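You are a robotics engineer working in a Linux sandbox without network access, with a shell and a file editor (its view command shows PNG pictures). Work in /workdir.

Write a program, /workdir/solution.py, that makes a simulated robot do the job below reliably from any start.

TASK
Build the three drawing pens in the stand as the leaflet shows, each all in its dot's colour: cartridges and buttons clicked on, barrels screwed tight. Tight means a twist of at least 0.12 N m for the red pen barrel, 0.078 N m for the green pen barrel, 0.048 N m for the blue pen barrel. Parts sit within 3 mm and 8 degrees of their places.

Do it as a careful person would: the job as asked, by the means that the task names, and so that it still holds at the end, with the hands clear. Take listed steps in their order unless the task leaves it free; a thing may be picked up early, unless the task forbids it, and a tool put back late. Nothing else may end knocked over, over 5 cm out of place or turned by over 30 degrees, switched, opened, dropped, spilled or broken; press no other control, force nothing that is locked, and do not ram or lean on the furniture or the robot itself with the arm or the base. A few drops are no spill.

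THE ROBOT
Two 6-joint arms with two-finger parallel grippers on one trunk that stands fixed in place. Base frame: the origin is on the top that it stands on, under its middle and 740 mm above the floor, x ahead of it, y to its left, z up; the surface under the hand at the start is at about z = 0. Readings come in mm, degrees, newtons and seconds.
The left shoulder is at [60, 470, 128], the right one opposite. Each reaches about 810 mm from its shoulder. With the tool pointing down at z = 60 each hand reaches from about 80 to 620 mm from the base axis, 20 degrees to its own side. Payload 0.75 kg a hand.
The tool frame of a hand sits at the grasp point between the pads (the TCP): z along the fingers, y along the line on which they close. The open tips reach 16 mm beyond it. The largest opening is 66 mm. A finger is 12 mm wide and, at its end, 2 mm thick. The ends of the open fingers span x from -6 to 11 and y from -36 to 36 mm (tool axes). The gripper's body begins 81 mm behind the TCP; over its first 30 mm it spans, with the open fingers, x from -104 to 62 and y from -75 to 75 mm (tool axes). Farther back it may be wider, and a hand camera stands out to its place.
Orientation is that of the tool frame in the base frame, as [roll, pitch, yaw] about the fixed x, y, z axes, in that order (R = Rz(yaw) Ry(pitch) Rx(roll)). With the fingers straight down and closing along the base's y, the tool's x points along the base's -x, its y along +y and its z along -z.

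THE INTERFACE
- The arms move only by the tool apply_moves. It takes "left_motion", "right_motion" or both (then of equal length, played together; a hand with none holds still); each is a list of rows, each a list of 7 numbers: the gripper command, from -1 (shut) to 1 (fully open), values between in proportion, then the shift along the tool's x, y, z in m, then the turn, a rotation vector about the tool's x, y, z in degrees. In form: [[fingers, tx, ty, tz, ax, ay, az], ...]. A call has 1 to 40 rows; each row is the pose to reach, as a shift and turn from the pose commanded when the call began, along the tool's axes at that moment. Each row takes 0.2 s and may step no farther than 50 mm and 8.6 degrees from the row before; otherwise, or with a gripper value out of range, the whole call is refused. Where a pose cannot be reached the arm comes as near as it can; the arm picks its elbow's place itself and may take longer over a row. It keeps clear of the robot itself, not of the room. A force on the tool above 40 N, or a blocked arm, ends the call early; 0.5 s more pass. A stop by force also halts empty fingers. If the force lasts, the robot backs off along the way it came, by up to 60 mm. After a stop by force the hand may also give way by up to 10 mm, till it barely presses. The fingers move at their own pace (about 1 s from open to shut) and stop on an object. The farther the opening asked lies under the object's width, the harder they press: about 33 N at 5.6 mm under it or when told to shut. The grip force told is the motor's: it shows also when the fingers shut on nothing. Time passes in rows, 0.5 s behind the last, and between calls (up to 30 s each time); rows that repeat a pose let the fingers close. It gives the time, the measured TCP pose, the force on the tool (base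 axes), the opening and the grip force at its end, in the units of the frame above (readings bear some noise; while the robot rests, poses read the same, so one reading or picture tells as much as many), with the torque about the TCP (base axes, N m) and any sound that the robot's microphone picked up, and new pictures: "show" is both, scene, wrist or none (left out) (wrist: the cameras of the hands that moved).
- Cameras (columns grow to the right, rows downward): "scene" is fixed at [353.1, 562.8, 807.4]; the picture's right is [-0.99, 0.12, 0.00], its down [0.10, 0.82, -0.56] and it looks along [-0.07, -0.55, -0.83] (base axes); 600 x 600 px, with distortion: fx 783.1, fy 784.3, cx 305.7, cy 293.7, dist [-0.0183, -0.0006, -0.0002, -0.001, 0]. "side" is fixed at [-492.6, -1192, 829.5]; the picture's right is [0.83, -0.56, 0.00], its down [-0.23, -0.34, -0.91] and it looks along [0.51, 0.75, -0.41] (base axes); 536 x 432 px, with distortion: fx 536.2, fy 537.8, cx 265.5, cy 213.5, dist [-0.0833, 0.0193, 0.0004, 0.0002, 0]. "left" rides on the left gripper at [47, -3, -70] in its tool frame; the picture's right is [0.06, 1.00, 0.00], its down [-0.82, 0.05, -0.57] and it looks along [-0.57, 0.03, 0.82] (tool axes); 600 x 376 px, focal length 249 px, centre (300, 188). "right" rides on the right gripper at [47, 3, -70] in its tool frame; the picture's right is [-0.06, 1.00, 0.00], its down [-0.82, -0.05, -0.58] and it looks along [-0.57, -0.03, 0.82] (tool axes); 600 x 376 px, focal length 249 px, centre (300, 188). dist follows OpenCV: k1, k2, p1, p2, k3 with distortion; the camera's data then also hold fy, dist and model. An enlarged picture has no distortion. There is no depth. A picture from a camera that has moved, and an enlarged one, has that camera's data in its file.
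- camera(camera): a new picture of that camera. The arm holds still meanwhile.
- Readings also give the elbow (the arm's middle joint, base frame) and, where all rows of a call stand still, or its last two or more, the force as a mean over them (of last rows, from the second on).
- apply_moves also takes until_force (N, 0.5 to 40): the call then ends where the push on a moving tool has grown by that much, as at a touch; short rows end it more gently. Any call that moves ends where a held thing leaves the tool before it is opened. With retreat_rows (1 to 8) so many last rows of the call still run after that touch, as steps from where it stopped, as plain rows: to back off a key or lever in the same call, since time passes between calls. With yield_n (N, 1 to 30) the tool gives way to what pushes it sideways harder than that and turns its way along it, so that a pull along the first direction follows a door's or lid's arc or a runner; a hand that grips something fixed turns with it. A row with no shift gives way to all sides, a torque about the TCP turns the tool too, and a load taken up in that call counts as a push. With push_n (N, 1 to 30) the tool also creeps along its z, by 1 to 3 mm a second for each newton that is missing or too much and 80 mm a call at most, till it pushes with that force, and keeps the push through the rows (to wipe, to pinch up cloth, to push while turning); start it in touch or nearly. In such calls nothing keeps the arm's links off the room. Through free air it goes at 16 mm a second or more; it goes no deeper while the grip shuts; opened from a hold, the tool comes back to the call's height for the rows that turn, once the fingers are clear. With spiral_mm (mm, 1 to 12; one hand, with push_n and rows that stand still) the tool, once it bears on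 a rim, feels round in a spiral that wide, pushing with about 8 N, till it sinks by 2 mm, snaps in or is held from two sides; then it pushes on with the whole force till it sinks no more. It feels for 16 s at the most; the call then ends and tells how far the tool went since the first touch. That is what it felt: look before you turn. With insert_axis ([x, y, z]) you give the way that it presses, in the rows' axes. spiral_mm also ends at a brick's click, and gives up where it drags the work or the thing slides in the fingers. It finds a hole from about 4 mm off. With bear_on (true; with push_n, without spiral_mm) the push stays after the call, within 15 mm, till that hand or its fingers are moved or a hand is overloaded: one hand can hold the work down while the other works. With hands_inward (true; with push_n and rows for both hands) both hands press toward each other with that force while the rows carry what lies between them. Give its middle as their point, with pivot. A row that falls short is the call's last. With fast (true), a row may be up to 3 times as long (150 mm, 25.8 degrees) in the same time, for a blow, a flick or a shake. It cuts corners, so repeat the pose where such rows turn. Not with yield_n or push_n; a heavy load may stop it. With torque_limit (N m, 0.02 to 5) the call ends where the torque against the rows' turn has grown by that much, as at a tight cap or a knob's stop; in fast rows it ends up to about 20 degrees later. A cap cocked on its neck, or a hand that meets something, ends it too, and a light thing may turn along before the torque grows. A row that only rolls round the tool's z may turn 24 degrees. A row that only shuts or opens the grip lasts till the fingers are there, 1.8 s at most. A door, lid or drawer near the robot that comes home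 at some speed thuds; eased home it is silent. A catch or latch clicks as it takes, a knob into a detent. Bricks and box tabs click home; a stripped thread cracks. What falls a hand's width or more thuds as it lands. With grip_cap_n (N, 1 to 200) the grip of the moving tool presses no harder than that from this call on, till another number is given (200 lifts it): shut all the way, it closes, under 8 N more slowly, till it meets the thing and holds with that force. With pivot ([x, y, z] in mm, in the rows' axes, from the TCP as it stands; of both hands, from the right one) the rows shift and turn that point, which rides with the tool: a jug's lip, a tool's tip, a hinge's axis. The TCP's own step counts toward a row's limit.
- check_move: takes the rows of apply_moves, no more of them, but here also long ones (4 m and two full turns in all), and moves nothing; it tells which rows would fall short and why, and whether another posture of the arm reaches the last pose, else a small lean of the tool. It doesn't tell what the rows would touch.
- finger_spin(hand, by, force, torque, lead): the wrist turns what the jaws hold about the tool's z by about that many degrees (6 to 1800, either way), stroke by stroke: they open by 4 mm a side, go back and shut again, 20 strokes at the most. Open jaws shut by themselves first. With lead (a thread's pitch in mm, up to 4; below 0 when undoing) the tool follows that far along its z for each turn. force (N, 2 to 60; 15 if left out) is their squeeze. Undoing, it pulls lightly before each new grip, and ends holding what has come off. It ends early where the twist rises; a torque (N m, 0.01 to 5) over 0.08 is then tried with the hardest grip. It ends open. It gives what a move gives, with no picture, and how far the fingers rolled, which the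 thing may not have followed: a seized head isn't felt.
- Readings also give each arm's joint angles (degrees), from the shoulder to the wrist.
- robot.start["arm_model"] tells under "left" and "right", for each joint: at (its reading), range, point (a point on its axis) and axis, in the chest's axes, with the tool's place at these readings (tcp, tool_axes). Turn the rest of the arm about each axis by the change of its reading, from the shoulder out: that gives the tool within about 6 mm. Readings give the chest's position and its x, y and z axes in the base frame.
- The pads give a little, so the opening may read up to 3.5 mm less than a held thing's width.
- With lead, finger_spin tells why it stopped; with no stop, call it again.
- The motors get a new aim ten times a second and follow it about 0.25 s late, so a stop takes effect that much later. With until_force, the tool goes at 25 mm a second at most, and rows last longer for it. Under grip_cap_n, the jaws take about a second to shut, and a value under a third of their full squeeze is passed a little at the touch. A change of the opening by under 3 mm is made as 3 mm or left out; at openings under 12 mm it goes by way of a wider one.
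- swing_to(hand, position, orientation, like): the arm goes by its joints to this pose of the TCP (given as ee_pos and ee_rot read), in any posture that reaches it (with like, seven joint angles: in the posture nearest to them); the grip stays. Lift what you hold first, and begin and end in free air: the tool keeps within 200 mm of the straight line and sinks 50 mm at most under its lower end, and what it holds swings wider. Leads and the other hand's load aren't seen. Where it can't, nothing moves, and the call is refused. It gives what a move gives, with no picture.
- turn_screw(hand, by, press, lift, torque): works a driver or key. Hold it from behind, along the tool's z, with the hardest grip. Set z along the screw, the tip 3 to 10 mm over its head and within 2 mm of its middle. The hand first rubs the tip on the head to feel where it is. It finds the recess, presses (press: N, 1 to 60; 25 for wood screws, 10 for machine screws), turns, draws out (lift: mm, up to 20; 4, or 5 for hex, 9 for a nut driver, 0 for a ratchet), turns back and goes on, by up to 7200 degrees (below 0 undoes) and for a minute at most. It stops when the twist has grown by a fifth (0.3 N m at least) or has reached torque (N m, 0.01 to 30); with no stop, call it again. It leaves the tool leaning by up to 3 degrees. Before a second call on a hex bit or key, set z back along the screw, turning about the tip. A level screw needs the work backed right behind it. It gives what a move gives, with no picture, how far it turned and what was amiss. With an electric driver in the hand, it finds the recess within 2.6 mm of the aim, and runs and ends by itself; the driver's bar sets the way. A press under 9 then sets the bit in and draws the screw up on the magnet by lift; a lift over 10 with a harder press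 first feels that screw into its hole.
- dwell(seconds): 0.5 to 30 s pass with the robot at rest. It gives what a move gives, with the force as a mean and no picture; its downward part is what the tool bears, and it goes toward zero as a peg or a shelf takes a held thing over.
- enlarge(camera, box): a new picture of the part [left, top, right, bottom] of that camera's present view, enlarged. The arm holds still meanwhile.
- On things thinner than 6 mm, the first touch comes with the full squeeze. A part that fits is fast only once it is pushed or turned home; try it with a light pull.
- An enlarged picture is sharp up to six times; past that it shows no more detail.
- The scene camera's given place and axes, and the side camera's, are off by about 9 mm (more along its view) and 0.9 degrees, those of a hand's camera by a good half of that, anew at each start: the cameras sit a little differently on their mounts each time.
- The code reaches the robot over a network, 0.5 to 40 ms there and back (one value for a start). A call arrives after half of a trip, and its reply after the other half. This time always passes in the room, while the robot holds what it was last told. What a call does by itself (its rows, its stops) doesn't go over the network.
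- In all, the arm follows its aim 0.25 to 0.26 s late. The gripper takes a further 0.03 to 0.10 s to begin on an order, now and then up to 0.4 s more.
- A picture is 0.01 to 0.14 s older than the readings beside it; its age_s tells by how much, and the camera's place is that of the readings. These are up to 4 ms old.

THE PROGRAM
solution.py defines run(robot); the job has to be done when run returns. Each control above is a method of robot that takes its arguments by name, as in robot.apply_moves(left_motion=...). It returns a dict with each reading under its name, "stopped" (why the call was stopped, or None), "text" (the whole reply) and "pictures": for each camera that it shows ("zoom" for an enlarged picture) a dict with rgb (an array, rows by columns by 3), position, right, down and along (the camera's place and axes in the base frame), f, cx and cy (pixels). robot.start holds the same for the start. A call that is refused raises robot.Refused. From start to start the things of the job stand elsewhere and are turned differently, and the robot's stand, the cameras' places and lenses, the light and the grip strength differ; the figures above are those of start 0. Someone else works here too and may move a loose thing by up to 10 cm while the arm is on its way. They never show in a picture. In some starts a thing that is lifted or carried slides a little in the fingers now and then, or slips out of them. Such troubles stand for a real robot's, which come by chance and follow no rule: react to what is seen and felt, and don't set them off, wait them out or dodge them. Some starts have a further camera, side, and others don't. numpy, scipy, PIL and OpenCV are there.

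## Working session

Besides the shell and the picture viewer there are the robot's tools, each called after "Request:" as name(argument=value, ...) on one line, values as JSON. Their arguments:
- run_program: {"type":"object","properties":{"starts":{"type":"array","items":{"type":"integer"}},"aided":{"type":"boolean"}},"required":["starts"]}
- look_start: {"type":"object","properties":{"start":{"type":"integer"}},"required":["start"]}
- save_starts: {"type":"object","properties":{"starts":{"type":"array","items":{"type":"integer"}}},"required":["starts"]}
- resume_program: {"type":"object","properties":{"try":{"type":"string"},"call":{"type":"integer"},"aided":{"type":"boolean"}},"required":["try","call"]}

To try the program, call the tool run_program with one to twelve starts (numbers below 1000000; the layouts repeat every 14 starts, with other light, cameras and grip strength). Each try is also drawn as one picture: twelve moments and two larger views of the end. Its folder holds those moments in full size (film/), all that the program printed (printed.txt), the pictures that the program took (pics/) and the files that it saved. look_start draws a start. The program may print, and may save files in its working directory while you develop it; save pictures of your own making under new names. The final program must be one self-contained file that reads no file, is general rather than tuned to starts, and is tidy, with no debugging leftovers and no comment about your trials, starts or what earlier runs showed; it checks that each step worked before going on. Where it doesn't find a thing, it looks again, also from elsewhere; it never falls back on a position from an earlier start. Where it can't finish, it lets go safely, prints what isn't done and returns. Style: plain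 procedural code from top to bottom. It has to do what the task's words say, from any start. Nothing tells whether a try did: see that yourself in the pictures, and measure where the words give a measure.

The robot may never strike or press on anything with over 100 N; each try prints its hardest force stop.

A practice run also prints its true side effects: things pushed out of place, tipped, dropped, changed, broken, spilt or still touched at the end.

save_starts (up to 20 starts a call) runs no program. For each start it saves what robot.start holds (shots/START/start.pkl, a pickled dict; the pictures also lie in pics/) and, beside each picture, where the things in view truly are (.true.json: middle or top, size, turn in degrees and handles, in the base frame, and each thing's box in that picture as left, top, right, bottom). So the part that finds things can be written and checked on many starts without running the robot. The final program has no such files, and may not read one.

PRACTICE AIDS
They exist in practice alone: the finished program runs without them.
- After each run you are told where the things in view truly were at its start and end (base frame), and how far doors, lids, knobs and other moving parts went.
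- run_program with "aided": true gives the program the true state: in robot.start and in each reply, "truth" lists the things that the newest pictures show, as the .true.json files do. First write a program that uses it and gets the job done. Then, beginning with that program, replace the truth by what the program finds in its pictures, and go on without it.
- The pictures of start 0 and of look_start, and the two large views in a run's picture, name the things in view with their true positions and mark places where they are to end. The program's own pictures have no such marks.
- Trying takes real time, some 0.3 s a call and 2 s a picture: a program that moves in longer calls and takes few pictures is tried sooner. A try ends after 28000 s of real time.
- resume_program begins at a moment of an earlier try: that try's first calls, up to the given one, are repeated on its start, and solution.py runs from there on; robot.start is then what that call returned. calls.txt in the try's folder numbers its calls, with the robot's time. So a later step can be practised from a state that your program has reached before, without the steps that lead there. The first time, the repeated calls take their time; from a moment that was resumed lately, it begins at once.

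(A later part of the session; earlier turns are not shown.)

View /workdir/runs/029_start3/film.png

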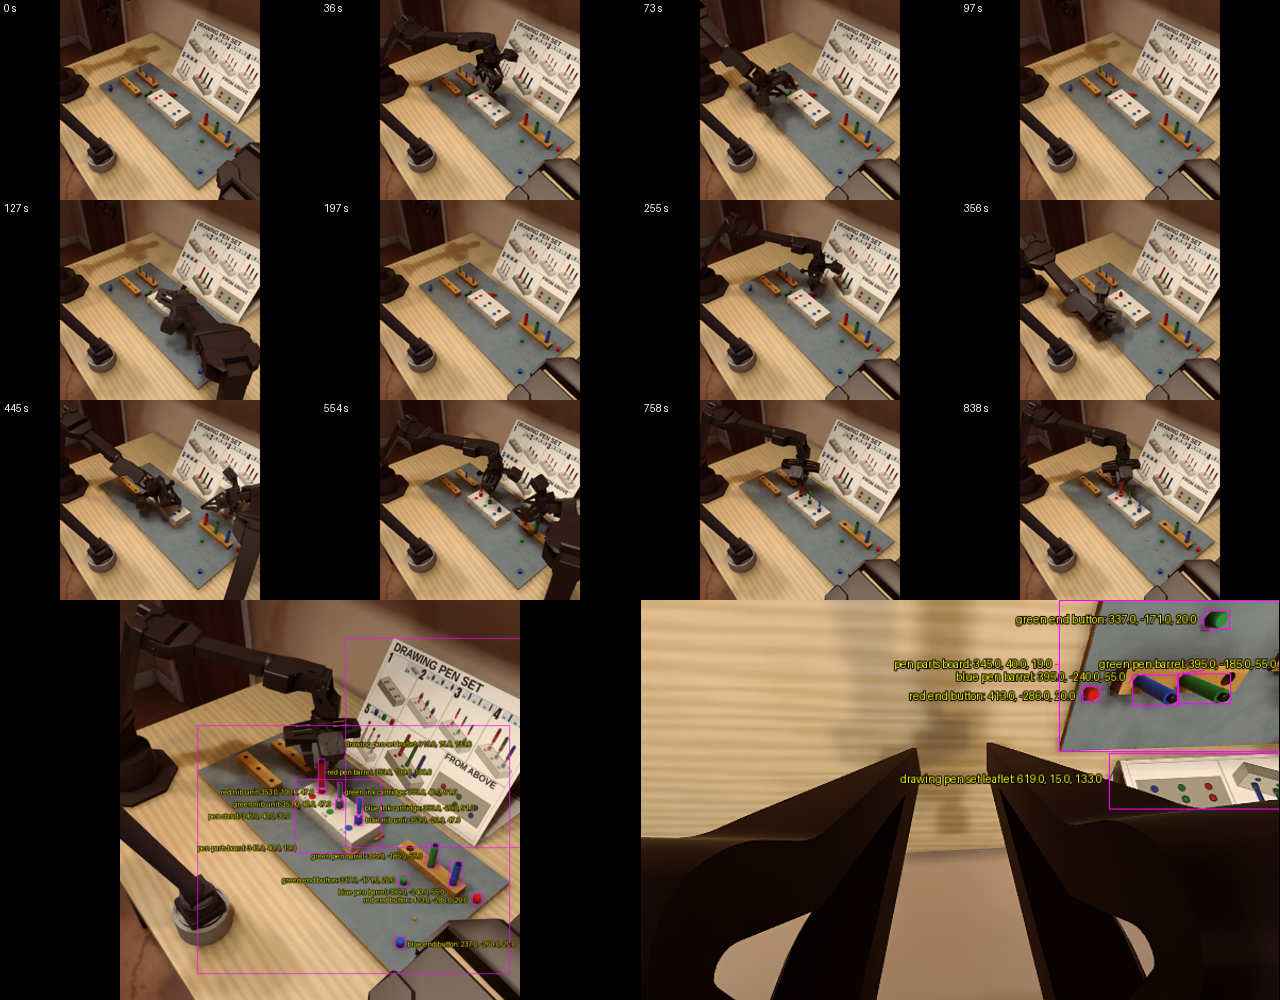

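```bash
cd /workdir && ls && wc -l src/*.py && cat src/a_base.py
```

```text
__pycache__
bench.py
bench2.py
bench3.py
build.sh
cams.pkl
cases.pkl
exp
kin.py
lib.py
mont.py
off.py
pics
res0.pkl
res1.pkl
runs
shots
solution.py
src
src_old
start0
t1.py
t10.py
t11.py
t12.py
t13.py
t14.py
t15.py
t16.py
t17.py
t18.py
t19.py
t2.py
t20.py
t21.py
t3.py
t4.py
t5.py
t6.py
t7.py
t8.py
t9.py
v
vis0.py
vs.pkl
  384 src/a_base.py
  352 src/b_calib.py
  310 src/c_parts.py
  146 src/e_plan.py
  374 src/f_work.py
   71 src/g_run.py
 1637 total
"""Builds three drawing pens in their stand: nib units, cartridges, barrels, end buttons.

Lengths are in mm and angles in degrees. Poses are 4 x 4 matrices in the stand's frame, whose origin
lies on the table under the stand's middle, with the row of sockets along y. A part's own z runs
from its lower end to its upper end as it is built in.
"""
import itertools
from types import SimpleNamespace as Record

import cv2
import numpy as np
from numpy.linalg import inv, norm
from scipy.optimize import least_squares
from scipy.spatial.transform import Rotation

COLOURS = ("red", "green", "blue")
TIGHT = {"red": 0.12, "green": 0.078, "blue": 0.048}  # N m

# The stand and the board that it is set into.
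STAND_TOP, BOARD_TOP, BOARD_BACK = 48.0, 12.0, 155.0
ROWS, SOCKET_X, DOT_X = (60.0, 0.0, -60.0), 8.0, -18.0
RACK_HOLES = [(50, side * y, 16.0) for side in (1, -1) for y in (170, 225, 280)]
FIXTURES = (  # middle x, middle y, half depth, half width, top
    (0, 0, 40, 95, STAND_TOP),
    (50, 225, 15, 75, 30.0), (-50, 225, 15, 75, 38.0), (50, -225, 15, 75, 34.0),
    *((x, y, 12, 12, 20.0) for x in (-35, 35) for y in (-90, 90)),
    *((-50, y, 4, 4, 16.0) for y in (-170, -225, -280)),
    (0, 0, BOARD_BACK, 340, BOARD_TOP),
    (0, 0, 2000, 2000, 0.0))

# The arms.
JOINT_LOW = np.array([-100, -60, 21, -150, 13, -166])
JOINT_HIGH = np.array([100, 66, 165, 150, 121, 166])
STIFFNESS = np.array([57, 290, 300, 57, 125, 10.4])  # N m for each radian that a joint trails its aim
PARK = np.array([0.0, -15, 95, 0, 95, 0])
FULL_OPENING = 66.0
FINGER_TIP = np.array([8.4, 0.0, 16.0])
PAD_X = 3.2

job = Record()


class Setback(Exception):
    """A step did not work out; it may be tried again."""


# ---------------------------------------------------------------- poses

def frame(shift=(0, 0, 0), turn=(0, 0, 0)):
    pose = np.eye(4)
    pose[:3, :3] = cv2.Rodrigues(np.radians(np.asarray(turn, float)))[0]
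    pose[:3, 3] = shift
    return pose


def nudge(six):
    return frame(six[:3], six[3:])


def six_of(pose):
    return np.r_[pose[:3, 3], Rotation.from_matrix(pose[:3, :3]).as_rotvec(degrees=True)]


def spin(angle):
    return frame(turn=(0, 0, angle))


def pitch(angle):
    return frame(turn=(0, angle, 0))


def raised(pose, height):
    return frame((0, 0, height)) @ pose


def carry(pose, points):
    return np.asarray(points, float) @ pose[:3, :3].T + pose[:3, 3]


def unit(vectors):
    return vectors / (norm(vectors, axis=-1, keepdims=True) + 1e-12)


def angle_between(a, b):
    return np.degrees(np.arccos(np.clip(unit(a) @ unit(b), -1, 1)))


def bearing(vector):
    return np.degrees(np.arctan2(vector[1], vector[0]))


# ---------------------------------------------------------------- kinematics

def make_arm(side):
    """The arm's measures from the robot's own model, with the left arm's joints unmirrored."""
    start = job.robot.start
    model = start["arm_model"][side]
    points = np.array(model["point"])
    upper = points[3] - points[1]
    forward = np.cross(model["axis"][1], (0, 0, 1))
    mirror = np.sign(model["axis"][0][2])
    arm = Record(side=side, shoulder=points[1] + start["chest position"], upper=norm(upper),
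                 fore=norm(points[5] - points[3]), hand=norm(model["tcp"] - points[5]),
                 bend=np.degrees(np.arctan2(upper @ forward, upper[2])) - model["at"][1],
                 sign=np.array([mirror, 1, 1, mirror, 1, mirror]),
                 errors=np.zeros(18), base=np.eye(4), sightings=[], tips=None,
                 grip=FULL_OPENING, held=None)
    read_arm(arm, start)
    arm.aim = arm.q.copy()
    arm.given_mount = inv(motor_pose(arm, arm.q)) @ given_pose(start["pictures"][side])
    arm.mount = arm.given_mount
    return arm


def given_pose(picture):
    pose = frame(picture["position"])
    axes = np.c_[picture["right"], picture["down"], picture["along"]]
    pose[:3, :3] = Rotation.from_matrix(axes).as_matrix()
    return pose


def links(arm, q):
    """Elbow, wrist and tool pose in the robot's base frame."""
    swing = frame(arm.shoulder, (0, 0, q[0]))
    lean, slope = np.radians(q[1] + arm.bend), np.radians(q[1] + q[2])
    elbow = arm.upper * np.array([np.sin(lean), 0, np.cos(lean)])
    wrist = elbow + arm.fore * np.array([np.sin(slope), 0, np.cos(slope)])
    tool = swing @ frame(wrist, (0, q[1] + q[2], 0)) @ spin(q[3]) @ pitch(q[4])
    return carry(swing, elbow), carry(swing, wrist), tool @ frame((0, 0, arm.hand), (0, 0, q[5]))


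def motor_pose(arm, q):
    return links(arm, q)[2]


def motor_joints(arm, pose):
    wrist = pose[:3, 3] - arm.hand * pose[:3, 2] - arm.shoulder
    span = norm(wrist)
    cosine = (span ** 2 - arm.upper ** 2 - arm.fore ** 2) / (2 * arm.upper * arm.fore)
    fold = np.arccos(np.clip(cosine, -1, 1))
    lean = np.arctan2(norm(wrist[:2]), wrist[2]) - np.arctan2(arm.fore * np.sin(fold),
                                                              arm.upper + arm.fore * np.cos(fold))
    q = [bearing(wrist), np.degrees(lean) - arm.bend, np.degrees(fold) + arm.bend]
    rest = (spin(q[0]) @ pitch(q[1] + q[2]))[:3, :3].T @ pose[:3, :3]
    return np.array(q + [bearing(rest[:2, 2]), np.degrees(np.arccos(np.clip(rest[2, 2], -1, 1))),
                         bearing((-rest[2, 0], rest[2, 1]))])


def tool_pose(arm, q=None):
    """Where the tool truly is at these joint readings."""
    return arm.base @ motor_pose(arm, (arm.q if q is None else q) + arm.errors[:6])


def joints_for(arm, pose, margin=0.0):
    """The joint readings that truly bring the tool to the pose, or None if it is out of reach."""
    q = motor_joints(arm, inv(arm.base) @ pose) - arm.errors[:6]
    return q if np.all((q > JOINT_LOW + margin) & (q < JOINT_HIGH - margin)) else None


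def read_arm(arm, reply):
    pose = frame(reply[arm.side + "_ee_pos"])
    pose[:3, :3] = Rotation.from_euler("xyz", reply[arm.side + "_ee_rot"], degrees=True).as_matrix()
    q = np.delete(reply[arm.side + "_joint angles"], 2) * arm.sign
    finer = motor_joints(arm, pose)
    arm.q = finer if np.abs(finer - q).max() < 1.0 else q
    arm.opening = reply[arm.side + "_opening"]
    arm.twist = reply[arm.side + "_moment"][2]


def take_readings(reply):
    job.clicks += any("snap" in line or "click" in line for line in reply["text"].splitlines() if "heard" in line)
    for arm in job.arms:
        read_arm(arm, reply)


def other_arm(arm):
    return job.arms[1] if arm is job.arms[0] else job.arms[0]


# ---------------------------------------------------------------- clearance

def hand_balls():
    """Balls (x, y, z, radius) that cover one shut finger, and those that cover the rest of the hand."""
    finger = []
    for z, radius in ((15.2, 1.2), (12, 2), (8, 2.5), (3, 3), (-3, 3.8), (-11, 5), (-20, 6.5), (-32, 8.5), (-46, 11)):
        edge = 5.2 + 0.39 * (16 - z) - radius
        finger += [(PAD_X + x, radius, z, radius) for x in np.linspace(-edge, edge, 4)]
    finger += [(PAD_X + x, 12, -63, 12) for x in (-11, 11)]
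    body = [(x, y, -87, 13) for x in (-26, -7, 13) for y in np.linspace(-63, 63, 9)]
    body += [(35, 0, -85, 8), (50, 0, -82, 12), (-50, 0, -117, 16), (-14, 0, -115, 34)]
    body += [(x, y, z, 20) for x, z in ((-88, -104), (-76, -116)) for y in (-10, 10)]
    body += [(0, 0, z, 40) for z in (-145, -175, -205)]
    return np.array(finger, float), np.array(body, float)


FINGER_BALLS, BODY_BALLS = hand_balls()


def arm_balls(arm, q, opening, load=None):
    """Balls over the fingers, the hand, the forearm and the load (a part and its pose in the tool)."""
    elbow, wrist, tool = links(arm, q + arm.errors[:6])
    finger = FINGER_BALLS + (0, opening / 2, 0, 0)
    balls = [finger, finger * (1, -1, 1, 1), BODY_BALLS]
    if load is not None:
        shape, in_tool = load[0].shape, load[1]
        heights = np.linspace(shape.low + 3, shape.high - 3, 8)
        balls.append(np.c_[carry(in_tool, np.outer(heights, (0, 0, 1))), np.full(8, shape.radius)])
    balls = np.vstack(balls)
    forearm = carry(arm.base, np.linspace(elbow, wrist, 7)[:-1])
    return np.vstack([np.c_[carry(arm.base @ tool, balls[:, :3]), balls[:, 3]], np.c_[forearm, np.full(6, 36)]])


def leaflet_box():
    return frame((BOARD_BACK + 3, 0, 0), (0, 26, 0)) @ frame((50, 0, 155)), (50, 265, 155)


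def boxes_round(shape, pose):
    return [(pose @ frame((0, 0, (low + high) / 2)), (radius, radius, (high - low) / 2))
            for low, high, radius in shape.bounds]


def stack(boxes):
    return np.array([inv(pose) for pose, _ in boxes]), np.array([half for _, half in boxes], float)


def obstacles(without=()):
    """Boxes round the fixtures, the leaflet behind the board and every part that is not held."""
    boxes = [(frame((x, y, top - 100)), (dx, dy, 100)) for x, y, dx, dy, top in FIXTURES] + [leaflet_box()]
    for part in job.parts.values():
        if part.pose is not None and not any(part is other for other in without):
            boxes += boxes_round(part.shape, part.pose)
    return stack(boxes)


def gaps(balls, boxes):
    """Each ball's distance from the nearest box."""
    into, half = boxes
    local = balls[:, :3] @ into[:, :3, :3].transpose(0, 2, 1) + into[:, None, :3, 3]
    outside = np.maximum(np.abs(local) - half[:, None], 0)
    return np.sqrt((outside ** 2).sum(2).min(0)) - balls[:, 3]


def gap_between(balls, others):
    balls, others = balls[::2], others[::2]
    apart = norm(balls[:, None, :3] - others[None, :, :3], axis=2)
    return (apart - balls[:, 3:] - others[:, 3]).min()


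def floor_at(point):
    return max(top for x, y, dx, dy, top in FIXTURES if abs(point[0] - x) <= dx and abs(point[1] - y) <= dy)


# ---------------------------------------------------------------- motion

def slack(q):
    """How far each joint's aim has to lead before friction lets the joint follow."""
    return np.array([0.08, np.clip(0.58 + 0.01 * q[1], 0.5, 1.1), 0.5, 0.2, 0.3, 0.2])


def row(arm, step):
    return [2 * arm.grip / FULL_OPENING - 1, *(step[:3] / 1000).tolist(), *step[3:].tolist()]


def send(arm, aims, rest=0, **options):
    """Plays joint aims as rows of the tool, and keeps track of the aim that was last given."""
    aims = list(aims) + [aims[-1]] * rest
    reply = None
    for first in range(0, len(aims), 40):
        chunk = aims[first:first + 40]
        origin = inv(motor_pose(arm, arm.aim))
        steps = [six_of(origin @ motor_pose(arm, aim)) for aim in chunk]
        reply = job.robot.apply_moves(**{arm.side + "_motion": [row(arm, step) for step in steps]}, **options)
        take_readings(reply)
        arm.aim = arm.q.copy() if reply["stopped"] else chunk[-1].copy()
        if reply["stopped"]:
            break
    return reply


def check_hold(arm):
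    if arm.held is not None and arm.opening < arm.held[0].shape.radius:
        raise Setback(f"the {arm.held[0].name} left the fingers")


def in_steps(arm, start, goal, stride, turn=7.0):
    """Joint values from start to goal, so close that the tool steps no farther than stride."""
    samples = [motor_pose(arm, q) for q in np.linspace(start, goal, 7)]
    steps = np.array([six_of(inv(a) @ b) for a, b in zip(samples, samples[1:])])
    count = 6 * max(norm(steps[:, :3], axis=1).max() / stride, norm(steps[:, 3:], axis=1).max() / turn,
                    np.abs(goal - start).max() / 60)
    return list(np.linspace(start, goal, int(count) + 2)[1:])


def follow(arm, path, stride=35.0, rest=0, touching=False, **options):
    """Takes the joints through the path, each aim leading by the joint's slack."""
    aims, here, aim = [], arm.q, arm.aim
    for q in path:
        lead = np.where(np.abs(q - here) > 0.04, np.sign(q - here) * slack(q), aim - here)
        taken_up = here + lead
        if norm(six_of(inv(motor_pose(arm, aim)) @ motor_pose(arm, taken_up))[:3]) > 45 - stride:
            aims += in_steps(arm, aim, taken_up, 35)
        aims += in_steps(arm, taken_up, q + lead, stride, 6.0)
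        here, aim = q, q + lead
    reply = send(arm, aims, rest, **options)
    if not touching:
        arm.aim = arm.q + np.clip(arm.aim - arm.q, -1.2 * slack(arm.q) - 0.1, 1.2 * slack(arm.q) + 0.1)
    check_hold(arm)
    if reply["stopped"] and not touching:
        raise Setback(f"the {arm.side} arm was stopped: {reply['stopped']}")
    return reply


def line_to(arm, goal, start=None, spacing=12.0):
    """Joint values along a straight line of the tool, or None where it is out of reach."""
    start = tool_pose(arm) if start is None else start
    whole = six_of(inv(start) @ goal)
    count = int(max(norm(whole[:3]) / spacing, norm(whole[3:]) / 5)) + 1
    path = [joints_for(arm, start @ nudge(whole * (i + 1) / count), -3.0) for i in range(count)]
    return None if any(q is None for q in path) else path


def slide(arm, goal, stride=12.0, **options):
    path = line_to(arm, goal)
    if path is None:
        raise Setback(f"the {arm.side} arm cannot follow a straight line there")
    return follow(arm, path, stride, **options)


def settle(arm, goal, point=(0, 0, 10), within=0.6, height=1.0, tries=7):
    """Corrects the tool's pose until a point that rides with it is where the goal puts it."""
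    for _ in range(tries):
        now = tool_pose(arm)
        miss = carry(goal, point) - carry(now, point)
        if norm(miss[:2]) < within and abs(miss[2]) < height and norm(six_of(inv(now) @ goal)[3:]) < 1.0:
            return True
        slide(arm, goal)
    return False


def travel(arm, goal, margin=20.0):
    """Goes to joint values through free air, in an arch that is as high as the things below need."""
    if goal is None:
        raise Setback(f"the {arm.side} arm does not reach there")
    boxes = obstacles()
    other = other_arm(arm)
    fellow = arm_balls(other, other.q, other.opening, other.held)
    opening = max(arm.grip, arm.opening)

    def room(q):
        balls = arm_balls(arm, q, opening, arm.held)
        return min(gaps(balls, boxes).min(), gap_between(balls, fellow) - 15)

    start = arm.q
    shares = np.linspace(0, 1, int(np.abs((goal - start) * (3, 3, 3, 1, 1, 0.6)).max() / 6) + 3)
    needed = np.minimum(margin, np.minimum(room(start) + 150 * shares, room(goal) + 150 * (1 - shares)) - 3)
    best = None
    for arch, turn_first in itertools.product((0, 5, 10, 16, 24, 34), (0, 1, -1)):
        ahead = np.outer(turn_first * shares * (1 - shares), (0, 0, 0, 1, 1, 1))
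        path = start + (shares[:, None] + ahead) * (goal - start)
        path[:, 1] -= arch * np.sin(np.pi * shares) ** 0.6
        spare = min(room(q) - least for q, least in zip(path[1:-1], needed[1:-1]))
        if best is None or spare > best[0]:
            best = spare, path
        if spare >= 0:
            break
    if best[0] < -margin / 2:
        raise Setback(f"the {arm.side} arm has no free way")
    follow(arm, list(best[1][1:]), 30.0)
    if np.abs(arm.q - goal).max() > 1.5:
        follow(arm, [goal])
    if np.abs(arm.q - goal).max() > 4:
        raise Setback(f"the {arm.side} arm fell short")


def set_grip(arm, opening):
    arm.grip = opening
    return send(arm, [arm.aim], rest=1)


def park(arm):
    if np.abs(arm.q - PARK).max() > 5:
        travel(arm, PARK)
```

```bash
cd /workdir && cat src/b_calib.py
```

```text
# ---------------------------------------------------------------- pictures

def make_view(picture, pose, hands=None, doubt=1.0):
    """A picture with its camera's pose, the doubt about that pose, and the hands that may be in its way."""
    return Record(rgb=picture["rgb"], f=picture["f"], centre=np.array([picture["cx"], picture["cy"]]),
                  size=np.array(picture["rgb"].shape[1::-1]), pose=pose, doubt=doubt, hands=hands, layers={})


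def project(view, points, pose=None):
    pose = view.pose if pose is None else pose
    local = (np.asarray(points, float) - pose[:3, 3]) @ pose[:3, :3]
    return view.centre + view.f * local[..., :2] / np.maximum(local[..., 2:], 5.0)


def on_level(view, pixels, height):
    """Where the rays through the pixels meet a level plane."""
    flat = (np.asarray(pixels, float) - view.centre) / view.f
    rays = np.concatenate([flat, np.ones_like(flat[..., :1])], -1) @ view.pose[:3, :3].T
    return view.pose[:3, 3] + rays * (height - view.pose[2, 3]) / np.minimum(rays[..., 2:], -0.02)


def in_picture(view, pixels, border=3):
    return np.all((pixels > border) & (pixels < view.size - border), axis=-1)


def sample(image, pixels):
    pixels = np.asarray(pixels, np.float32) - 0.5
    return cv2.remap(image, pixels[..., 0], pixels[..., 1], cv2.INTER_LINEAR, borderMode=cv2.BORDER_REPLICATE)


def layer(view, skin):
    """The smoothed picture, or one that is higher on a black, pale or coloured skin than round it."""
    if not view.layers:
        view.layers["smooth"] = cv2.GaussianBlur(view.rgb.astype(np.float32), (0, 0), 0.8)
    if skin not in view.layers:
        rgb = view.layers["smooth"]
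        r, g, b = cv2.split(rgb)
        if skin == "black":
            view.layers[skin] = -0.2 * np.log(rgb.max(2) + 12)
        elif skin == "pale":
            view.layers[skin] = 0.25 * np.log(rgb.min(2) + 12)
        else:
            lead = {"red": np.minimum(r - g, r - 3 * g + 2 * b) - 9, "green": 1.2 * (g - np.maximum(r, b)),
                    "blue": 1.3 * (b - np.maximum(r, g))}[skin]
            view.layers[skin] = np.clip(lead / (r + g + b + 25), 0, 0.3)
    return view.layers[skin]


def blobs(view, colour):
    """The pixels of each patch of the colour, whatever its shade, the largest patch first."""
    count, labels, stats, _ = cv2.connectedComponentsWithStats((layer(view, colour) > 0.11).astype(np.uint8))
    patches = [np.argwhere(labels == i)[:, ::-1] + 0.5 for i in range(1, count) if stats[i, 4] >= 14]
    return sorted(patches, key=len, reverse=True)


def edges_across(view, skin, pixels, normals, width, scale):
    """How far along each normal the sharp step onto the skin lies, and whether there is one within width.

    A glossy part mirrors what lies round it at its rim, so the skin may begin a little behind the step.
    """
    reach, lag = int(2 * width), int(max(scale, 3))
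    offsets = np.arange(-reach - 3 * lag, reach + 3 * lag + 1) / 2
    lines = pixels[:, None] + offsets[:, None] * normals[:, None]
    aside = normals[:, None, ::-1] * (1, -1)
    rgb, on_skin = (sum(sample(layer(view, name), lines + k * aside) for k in (-1, 1)) / 2 for name in ("smooth", skin))
    sharp = norm(np.roll(rgb, 2, 1) - np.roll(rgb, -2, 1), axis=2)
    peaks = (sharp >= np.roll(sharp, 1, 1)) & (sharp > np.roll(sharp, -1, 1)) & (sharp > 7)
    gain = sum(np.roll(on_skin, -k * lag, 1) for k in (1, 2, 3)) / 3 - np.roll(on_skin, lag, 1)
    merit = (peaks * (gain > 0.025) * np.minimum(gain, 0.15) * sharp / (sharp + 40))[:, 3 * lag:-3 * lag]
    return offsets[merit.argmax(1) + 3 * lag], merit.max(1) > 0


def steps_across(image, pixels, normals, width):
    """The steepest rise of the image along each normal: how far off it is, and the values either side."""
    offsets = np.arange(-width - 1.5, width + 1.51, 0.25)
    lines = pixels[:, None] + offsets[:, None] * normals[:, None]
    aside = normals[:, None, ::-1] * (1, -1)
    profile = sum(sample(image, lines + k * aside) for k in (-1, 0, 1)) / 3
    rise = profile[:, 8:] - profile[:, :-8]
    peak = np.clip(rise.argmax(1), 2, rise.shape[1] - 3)
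    rows = np.arange(len(peak))
    before, top, after = rise[rows, peak - 2], rise[rows, peak], rise[rows, peak + 2]
    found = offsets[peak + 4] + 0.5 * np.clip((before - after) / (2 * (before - 2 * top + after) - 1e-6), -1, 1)
    low, high = profile[rows, peak - 2], profile[rows, peak + 10]
    return found, low, np.where((top >= before) & (top >= after), high, low)


def box_planes(boxes):
    """Each box as six planes (normal, distance) that it lies behind."""
    into, half = boxes
    return np.concatenate([np.concatenate([side * into[:, :3, :3], (half - side * into[:, :3, 3])[..., None]], 2)
                           for side in (1, -1)], 1)


def hand_planes(tool, opening):
    """The two tapering fingers and the gripper's body, each as six planes."""
    fingers = [[(0, -side, 0, -opening / 2), (0, side, 0.32, opening / 2 + 8.2), (1, 0, 0.39, 15.3),
                (-1, 0, 0.39, 8.9), (0, 0, 1, 16.8), (0, 0, -1, 62)] for side in (1, -1)]
    planes = np.vstack([fingers, box_planes(stack([(frame((-21, 0, -141)), (83, 75, 60))]))])
    normals = planes[..., :3] @ tool[:3, :3].T
    return np.concatenate([normals, planes[..., 3:] + normals @ tool[:3, 3:]], 2)


def blocked(eye, points, solids):
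    """Which of the points are hidden from the eye by a solid."""
    room = solids[..., 3] - solids[..., :3] @ eye
    rate = np.moveaxis(solids[..., :3] @ (points - eye).T, 2, 0) + 1e-9
    crossing = room / rate
    enter = np.where(rate < 0, crossing, 0).max(2)
    leave = np.where(rate > 0, crossing, np.inf).min(2)
    return (enter < np.minimum(leave, 0.996)).any(1)


def snap(*arms):
    """Pictures of the hands' cameras at rest."""
    reply = job.robot.apply_moves(**{arm.side + "_motion": [row(arm, np.zeros(6))] for arm in arms}, show="wrist")
    take_readings(reply)
    hands = np.vstack([hand_planes(tool_pose(arm), arm.opening) for arm in job.arms])
    return [make_view(reply["pictures"][arm.side], tool_pose(arm) @ arm.mount, hands) for arm in arms]


def zoom(camera, view, points, border=8.0):
    """An enlarged picture round the points, from the camera that took the view."""
    pixels = project(view, points)
    shape = view.size / view.size[0]
    pad = border * view.f / norm(np.mean(points, axis=0) - view.pose[:3, 3])
    width = np.clip(((np.ptp(pixels, axis=0) + 2 * pad) / shape).max(), view.size[0] / 6, view.size[0] * 0.9)
    corner = np.clip((pixels.min(0) + pixels.max(0) - width * shape) / 2, 0, view.size - width * shape)
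    box = [int(value) for value in (*corner, *(corner + width * shape))]
    picture = job.robot.enlarge(camera=camera, box=box)["pictures"]["zoom"]
    return make_view(picture, view.pose, view.hands, view.doubt)


# ---------------------------------------------------------------- the stand as a gauge

def stand_edges():
    """Points on the edges of the stand's top, dots and sockets, each with its way toward the white."""
    edges = []
    for y in ROWS:
        for angle in range(0, 360, 15):
            out = spin(angle)[:3, 0]
            edges.append((np.array([DOT_X, y, STAND_TOP]) + 7.95 * out, out))
        for angle, aside in itertools.product(range(30, 390, 60), (-2.5, 0, 2.5)):
            edges.append((carry(frame((SOCKET_X, y, STAND_TOP), (0, 0, angle)), (7.75, aside, 0)), spin(angle)[:3, 0]))
    for side in (1, -1):
        edges += [((40 * side, y, STAND_TOP), (-side, 0, 0)) for y in range(-90, 91, 5)]
        edges += [((x, 95 * side, STAND_TOP), (0, -side, 0)) for x in range(-35, 36, 5)]
    return np.array(edges, float).transpose(1, 0, 2)


STAND_POINTS, STAND_WAYS = stand_edges()
DOTS = np.array([(DOT_X, y, STAND_TOP) for y in ROWS])


def fit_stand(view, guess, spread, widths):
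    """The camera's pose from the stand's edges: the pose, its information matrix, and how many edges agree."""
    white = (view.rgb.min(2).astype(np.float32) / 255) ** 2.2
    along = np.cross(STAND_WAYS, (0, 0, 1))
    change = np.zeros(6)
    for width in widths:
        pose = guess @ nudge(change)
        pixels = project(view, STAND_POINTS, pose)
        normals = unit(project(view, STAND_POINTS + 0.1 * along, pose) - pixels)[:, ::-1] * (1, -1)
        normals *= np.sign(((project(view, STAND_POINTS + 0.1 * STAND_WAYS, pose) - pixels) * normals).sum(1))[:, None]
        found, low, high = steps_across(white, pixels, normals, width)
        seen = in_picture(view, pixels) & (high - low > 0.16 * (high + low) + 0.004)
        if seen.sum() < 25:
            return guess, None, 0
        targets = (pixels + found[:, None] * normals)[seen]

        def misses(six):
            return ((project(view, STAND_POINTS[seen], guess @ nudge(six)) - targets) * normals[seen]).sum(1)

        change, information = robust_fit(misses, change, spread, max(0.35, width / 6))
    return guess @ nudge(change), information, int((np.abs(misses(change)) < 0.5).sum())


def robust_fit(misses, start, spread, scale):
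    """Gauss-Newton that discounts outliers and holds the values near zero within their spread."""
    values = np.array(start, float)
    slopes = np.array([(misses(values + 0.01 * step) - misses(values)) / 0.01 for step in np.eye(len(values))]).T
    for _ in range(8):
        miss = misses(values)
        weights = 1 / (1 + (miss / scale) ** 2) ** 1.5 / (2 * scale) ** 2
        information = slopes.T @ (slopes * weights[:, None])
        values -= np.linalg.solve(information + np.diag(1 / spread ** 2),
                                  slopes.T @ (weights * miss) + values / spread ** 2)
    return values, information


def dot_rows(view):
    """Rows of three patches, one of each colour, that are spaced and sized like the stand's dots."""
    patches = []
    for colour in COLOURS:
        spots = [on_level(view, blob, STAND_TOP) for blob in blobs(view, colour)]
        patches.append([(colour, spot.mean(0)) for spot in spots
                        if np.all(np.abs(spot[:, :2].std(0) - 4) < 2)])
    for trio in itertools.product(*patches):
        for a, b, c in itertools.permutations(trio):
            if abs(norm(a[1] - c[1]) - 120) < 22 and norm(b[1] - (a[1] + c[1]) / 2) < 7:
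                yield (a[0], b[0], c[0]), np.array([a[1], b[1], c[1]])


def sight_stand(view, zoomed=1.0):
    """The camera's pose in the stand's frame from a picture whose own pose may be far off."""
    best = Record(count=0)
    for order, dots in dot_rows(view):
        stand = frame(dots[1], (0, 0, bearing(dots[0] - dots[2]) - 90)) @ frame(-DOTS[1])
        guess, pixels = inv(stand) @ view.pose, project(view, dots)
        spread = np.array([15, 15, 15, 3, 3, 3.0])
        guess = guess @ nudge(least_squares(
            lambda six: np.r_[(project(view, DOTS, guess @ nudge(six)) - pixels).ravel(), six / spread], np.zeros(6)).x)
        pose, information, count = fit_stand(view, guess, spread, np.array([8, 5, 3, 2, 2]) * zoomed)
        if count > best.count:
            best = Record(count=count, pose=pose, information=information, order=order, stand=stand)
    return best if best.count >= 120 else None


def add_sighting(arm, pose, information):
    """Takes a measured pose of the hand's camera into the arm's calibration."""
    doubt = inv(information + np.eye(6) * 1e-3) + np.diag(np.array([0.25, 0.25, 0.25, 0.07, 0.07, 0.07]) ** 2)
    arm.sightings.append((arm.q.copy(), inv(pose), np.linalg.cholesky(inv(doubt)).T))
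    del arm.sightings[7:-9]
    calibrate(arm)


def apply_errors(arm, errors):
    """Errors are the six joint offsets, the shift and turn of the arm's foot, and those of its camera."""
    arm.errors = errors
    arm.base = inv(job.stand) @ frame(arm.shoulder) @ nudge(errors[6:12]) @ frame(-arm.shoulder)
    arm.mount = arm.given_mount @ nudge(errors[12:])


def calibrate(arm):
    spread = np.array([1, 1, 1, 2.5, 2.5, 2.5, 14, 14, 4, 0.6, 0.6, 1.5, 6, 6, 6, 0.5, 0.5, 0.5])

    def misses(errors):
        apply_errors(arm, errors)
        parts = [weight @ six_of(seen @ tool_pose(arm, q) @ arm.mount) for q, seen, weight in arm.sightings]
        if arm.tips is not None:
            view, pixels, points = arm.tips
            parts.append((project(view, points, arm.mount) - pixels).ravel() / 0.4)
        return np.concatenate(parts + [errors / spread])

    apply_errors(arm, least_squares(misses, arm.errors, loss="soft_l1", f_scale=2.0, x_scale=spread, max_nfev=8).x)


def find_finger_tips(arm, views):
    """The open fingers are what stays dark in all of the hand's pictures; their tips place the camera."""
    bright = np.max([view.rgb.mean(2) for view in views], axis=0).astype(np.float32)
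    bright = cv2.resize(bright, None, fx=4, fy=4, interpolation=cv2.INTER_CUBIC)
    points = np.array([FINGER_TIP + (0, side * (arm.opening / 2 + 1.8) + 0.4 * arm.sign[0], 0) for side in (-1, 1)])
    pixels = []
    for expected in project(views[0], points, arm.mount):
        left, top = (4 * (expected - 28)).astype(int)
        window = bright[top:top + 224, left:left + 224]
        dark = window < (np.percentile(window, 8) + np.median(window[:40])) / 2
        labels = cv2.connectedComponents(dark.astype(np.uint8))[1]
        if not dark[-1].any():
            return
        finger = np.argwhere(labels == np.bincount(labels[-1][dark[-1]]).argmax())[:, ::-1]
        end = finger[finger[:, 1] < finger[:, 1].min() + 8]
        pixels.append(((end[:, 0].min() + end[:, 0].max() + 1) / 2 + left, end[:, 1].mean() - 4 + top))
    arm.tips = views[0], np.array(pixels) / 4, points
    calibrate(arm)


def gauge(arm, view):
    """Places a picture of the hand's camera by the stand, where enough of that shows."""
    spread = np.array([1.5, 1.5, 1.5, 0.4, 0.4, 0.4])
    pose, information, count = fit_stand(view, view.pose, spread, (4, 2.5, 2))
    if count >= 70:
        add_sighting(arm, pose, information)
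        view.pose, view.doubt = pose, 0.3


def look_at(arms, *targets):
    """For each set of points, an enlarged picture from each of the hands."""
    views = snap(*arms)
    for arm, view in zip(arms, views):
        gauge(arm, view)
    return [[zoom(arm.side, view, points, 12.0) for arm, view in zip(arms, views)] for points in targets]


# ---------------------------------------------------------------- places to look from

def viewpoints(arm, point, distance, margin=25.0):
    """Joint values from which the hand's camera sees the point past the fingers, with the way that it looks."""
    ray = arm.mount[:3, :3] @ unit(np.array([0, -0.36, 1]))
    ahead = frame(-arm.mount[:3, 3] - distance * ray)
    out = bearing(point - carry(arm.base, arm.shoulder))
    boxes = obstacles()
    found = []
    for swing, tilt, roll in itertools.product((0, -35, 35, -70, 70), (-20, 0, 15, 30, 45, 60), range(-150, 151, 30)):
        pose = frame(point, (0, 0, out + swing)) @ pitch(180 - tilt) @ spin(roll) @ ahead
        q = joints_for(arm, pose, 4.0)
        if q is not None and abs(q[3]) < 100 and gaps(arm_balls(arm, q, arm.grip), boxes).min() > margin:
            found.append((q, pose[:3, :3] @ ray))
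    return found


def effort(arm, q):
    return np.abs((q - arm.q) * (2, 2, 2, 1, 1, 1)).max() / 100


def find_stand():
    """Finds the stand in the fixed cameras, or else with the hands from high above the table."""
    def cameras():
        for name in set(job.robot.start["pictures"]) & {"scene"}:
            rows, columns = job.robot.start["pictures"][name]["rgb"].shape[:2]
            picture = job.robot.enlarge(camera=name, box=[2, 2, columns - 2, rows - 2])["pictures"]["zoom"]
            yield make_view(picture, given_pose(picture))
        for swing, arm in itertools.product((45, 25, 65), job.arms):
            follow(arm, [np.array([swing * arm.sign[0], -20, 85, 0, 105, 0])])
            yield snap(arm)[0]
            follow(arm, [PARK])

    for view in cameras():
        sighting = sight_stand(view)
        if sighting is not None:
            job.stand, job.order = sighting.stand, sighting.order
            for arm in job.arms:
                apply_errors(arm, np.zeros(18))
            return
    raise Setback("the stand is not to be seen")


def learn_arm(arm):
    """Looks at the stand from very different postures to learn where the hand truly is."""
    views, visited = [], []
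    for distance in (300, 230, 190, 230, 170, 260, 170, 200, 200, 200, 200):
        if len(arm.sightings) >= 7:
            break
        options = [q for q, way in viewpoints(arm, np.array([0, 0, STAND_TOP]), distance, 45.0)
                   if way[2] < -0.6 and tool_pose(arm, q)[2, 3] > 125]
        if not options:
            continue
        goal = max(options, key=lambda q: min([norm((q - seen) * (2, 1, 1, 1, 1, 0.45)) for seen in visited],
                                              default=0) - 12 * effort(arm, q))
        visited.append(goal)
        travel(arm, goal, 45.0)
        view = snap(arm)[0]
        views.append(view)
        sighting = sight_stand(view)
        if sighting is not None:
            view.pose = sighting.pose
            add_sighting(arm, sighting.pose, sighting.information)
    if len(arm.sightings) < 4:
        raise Setback(f"the {arm.side} hand's camera does not make out the stand")
    find_finger_tips(arm, views)
```

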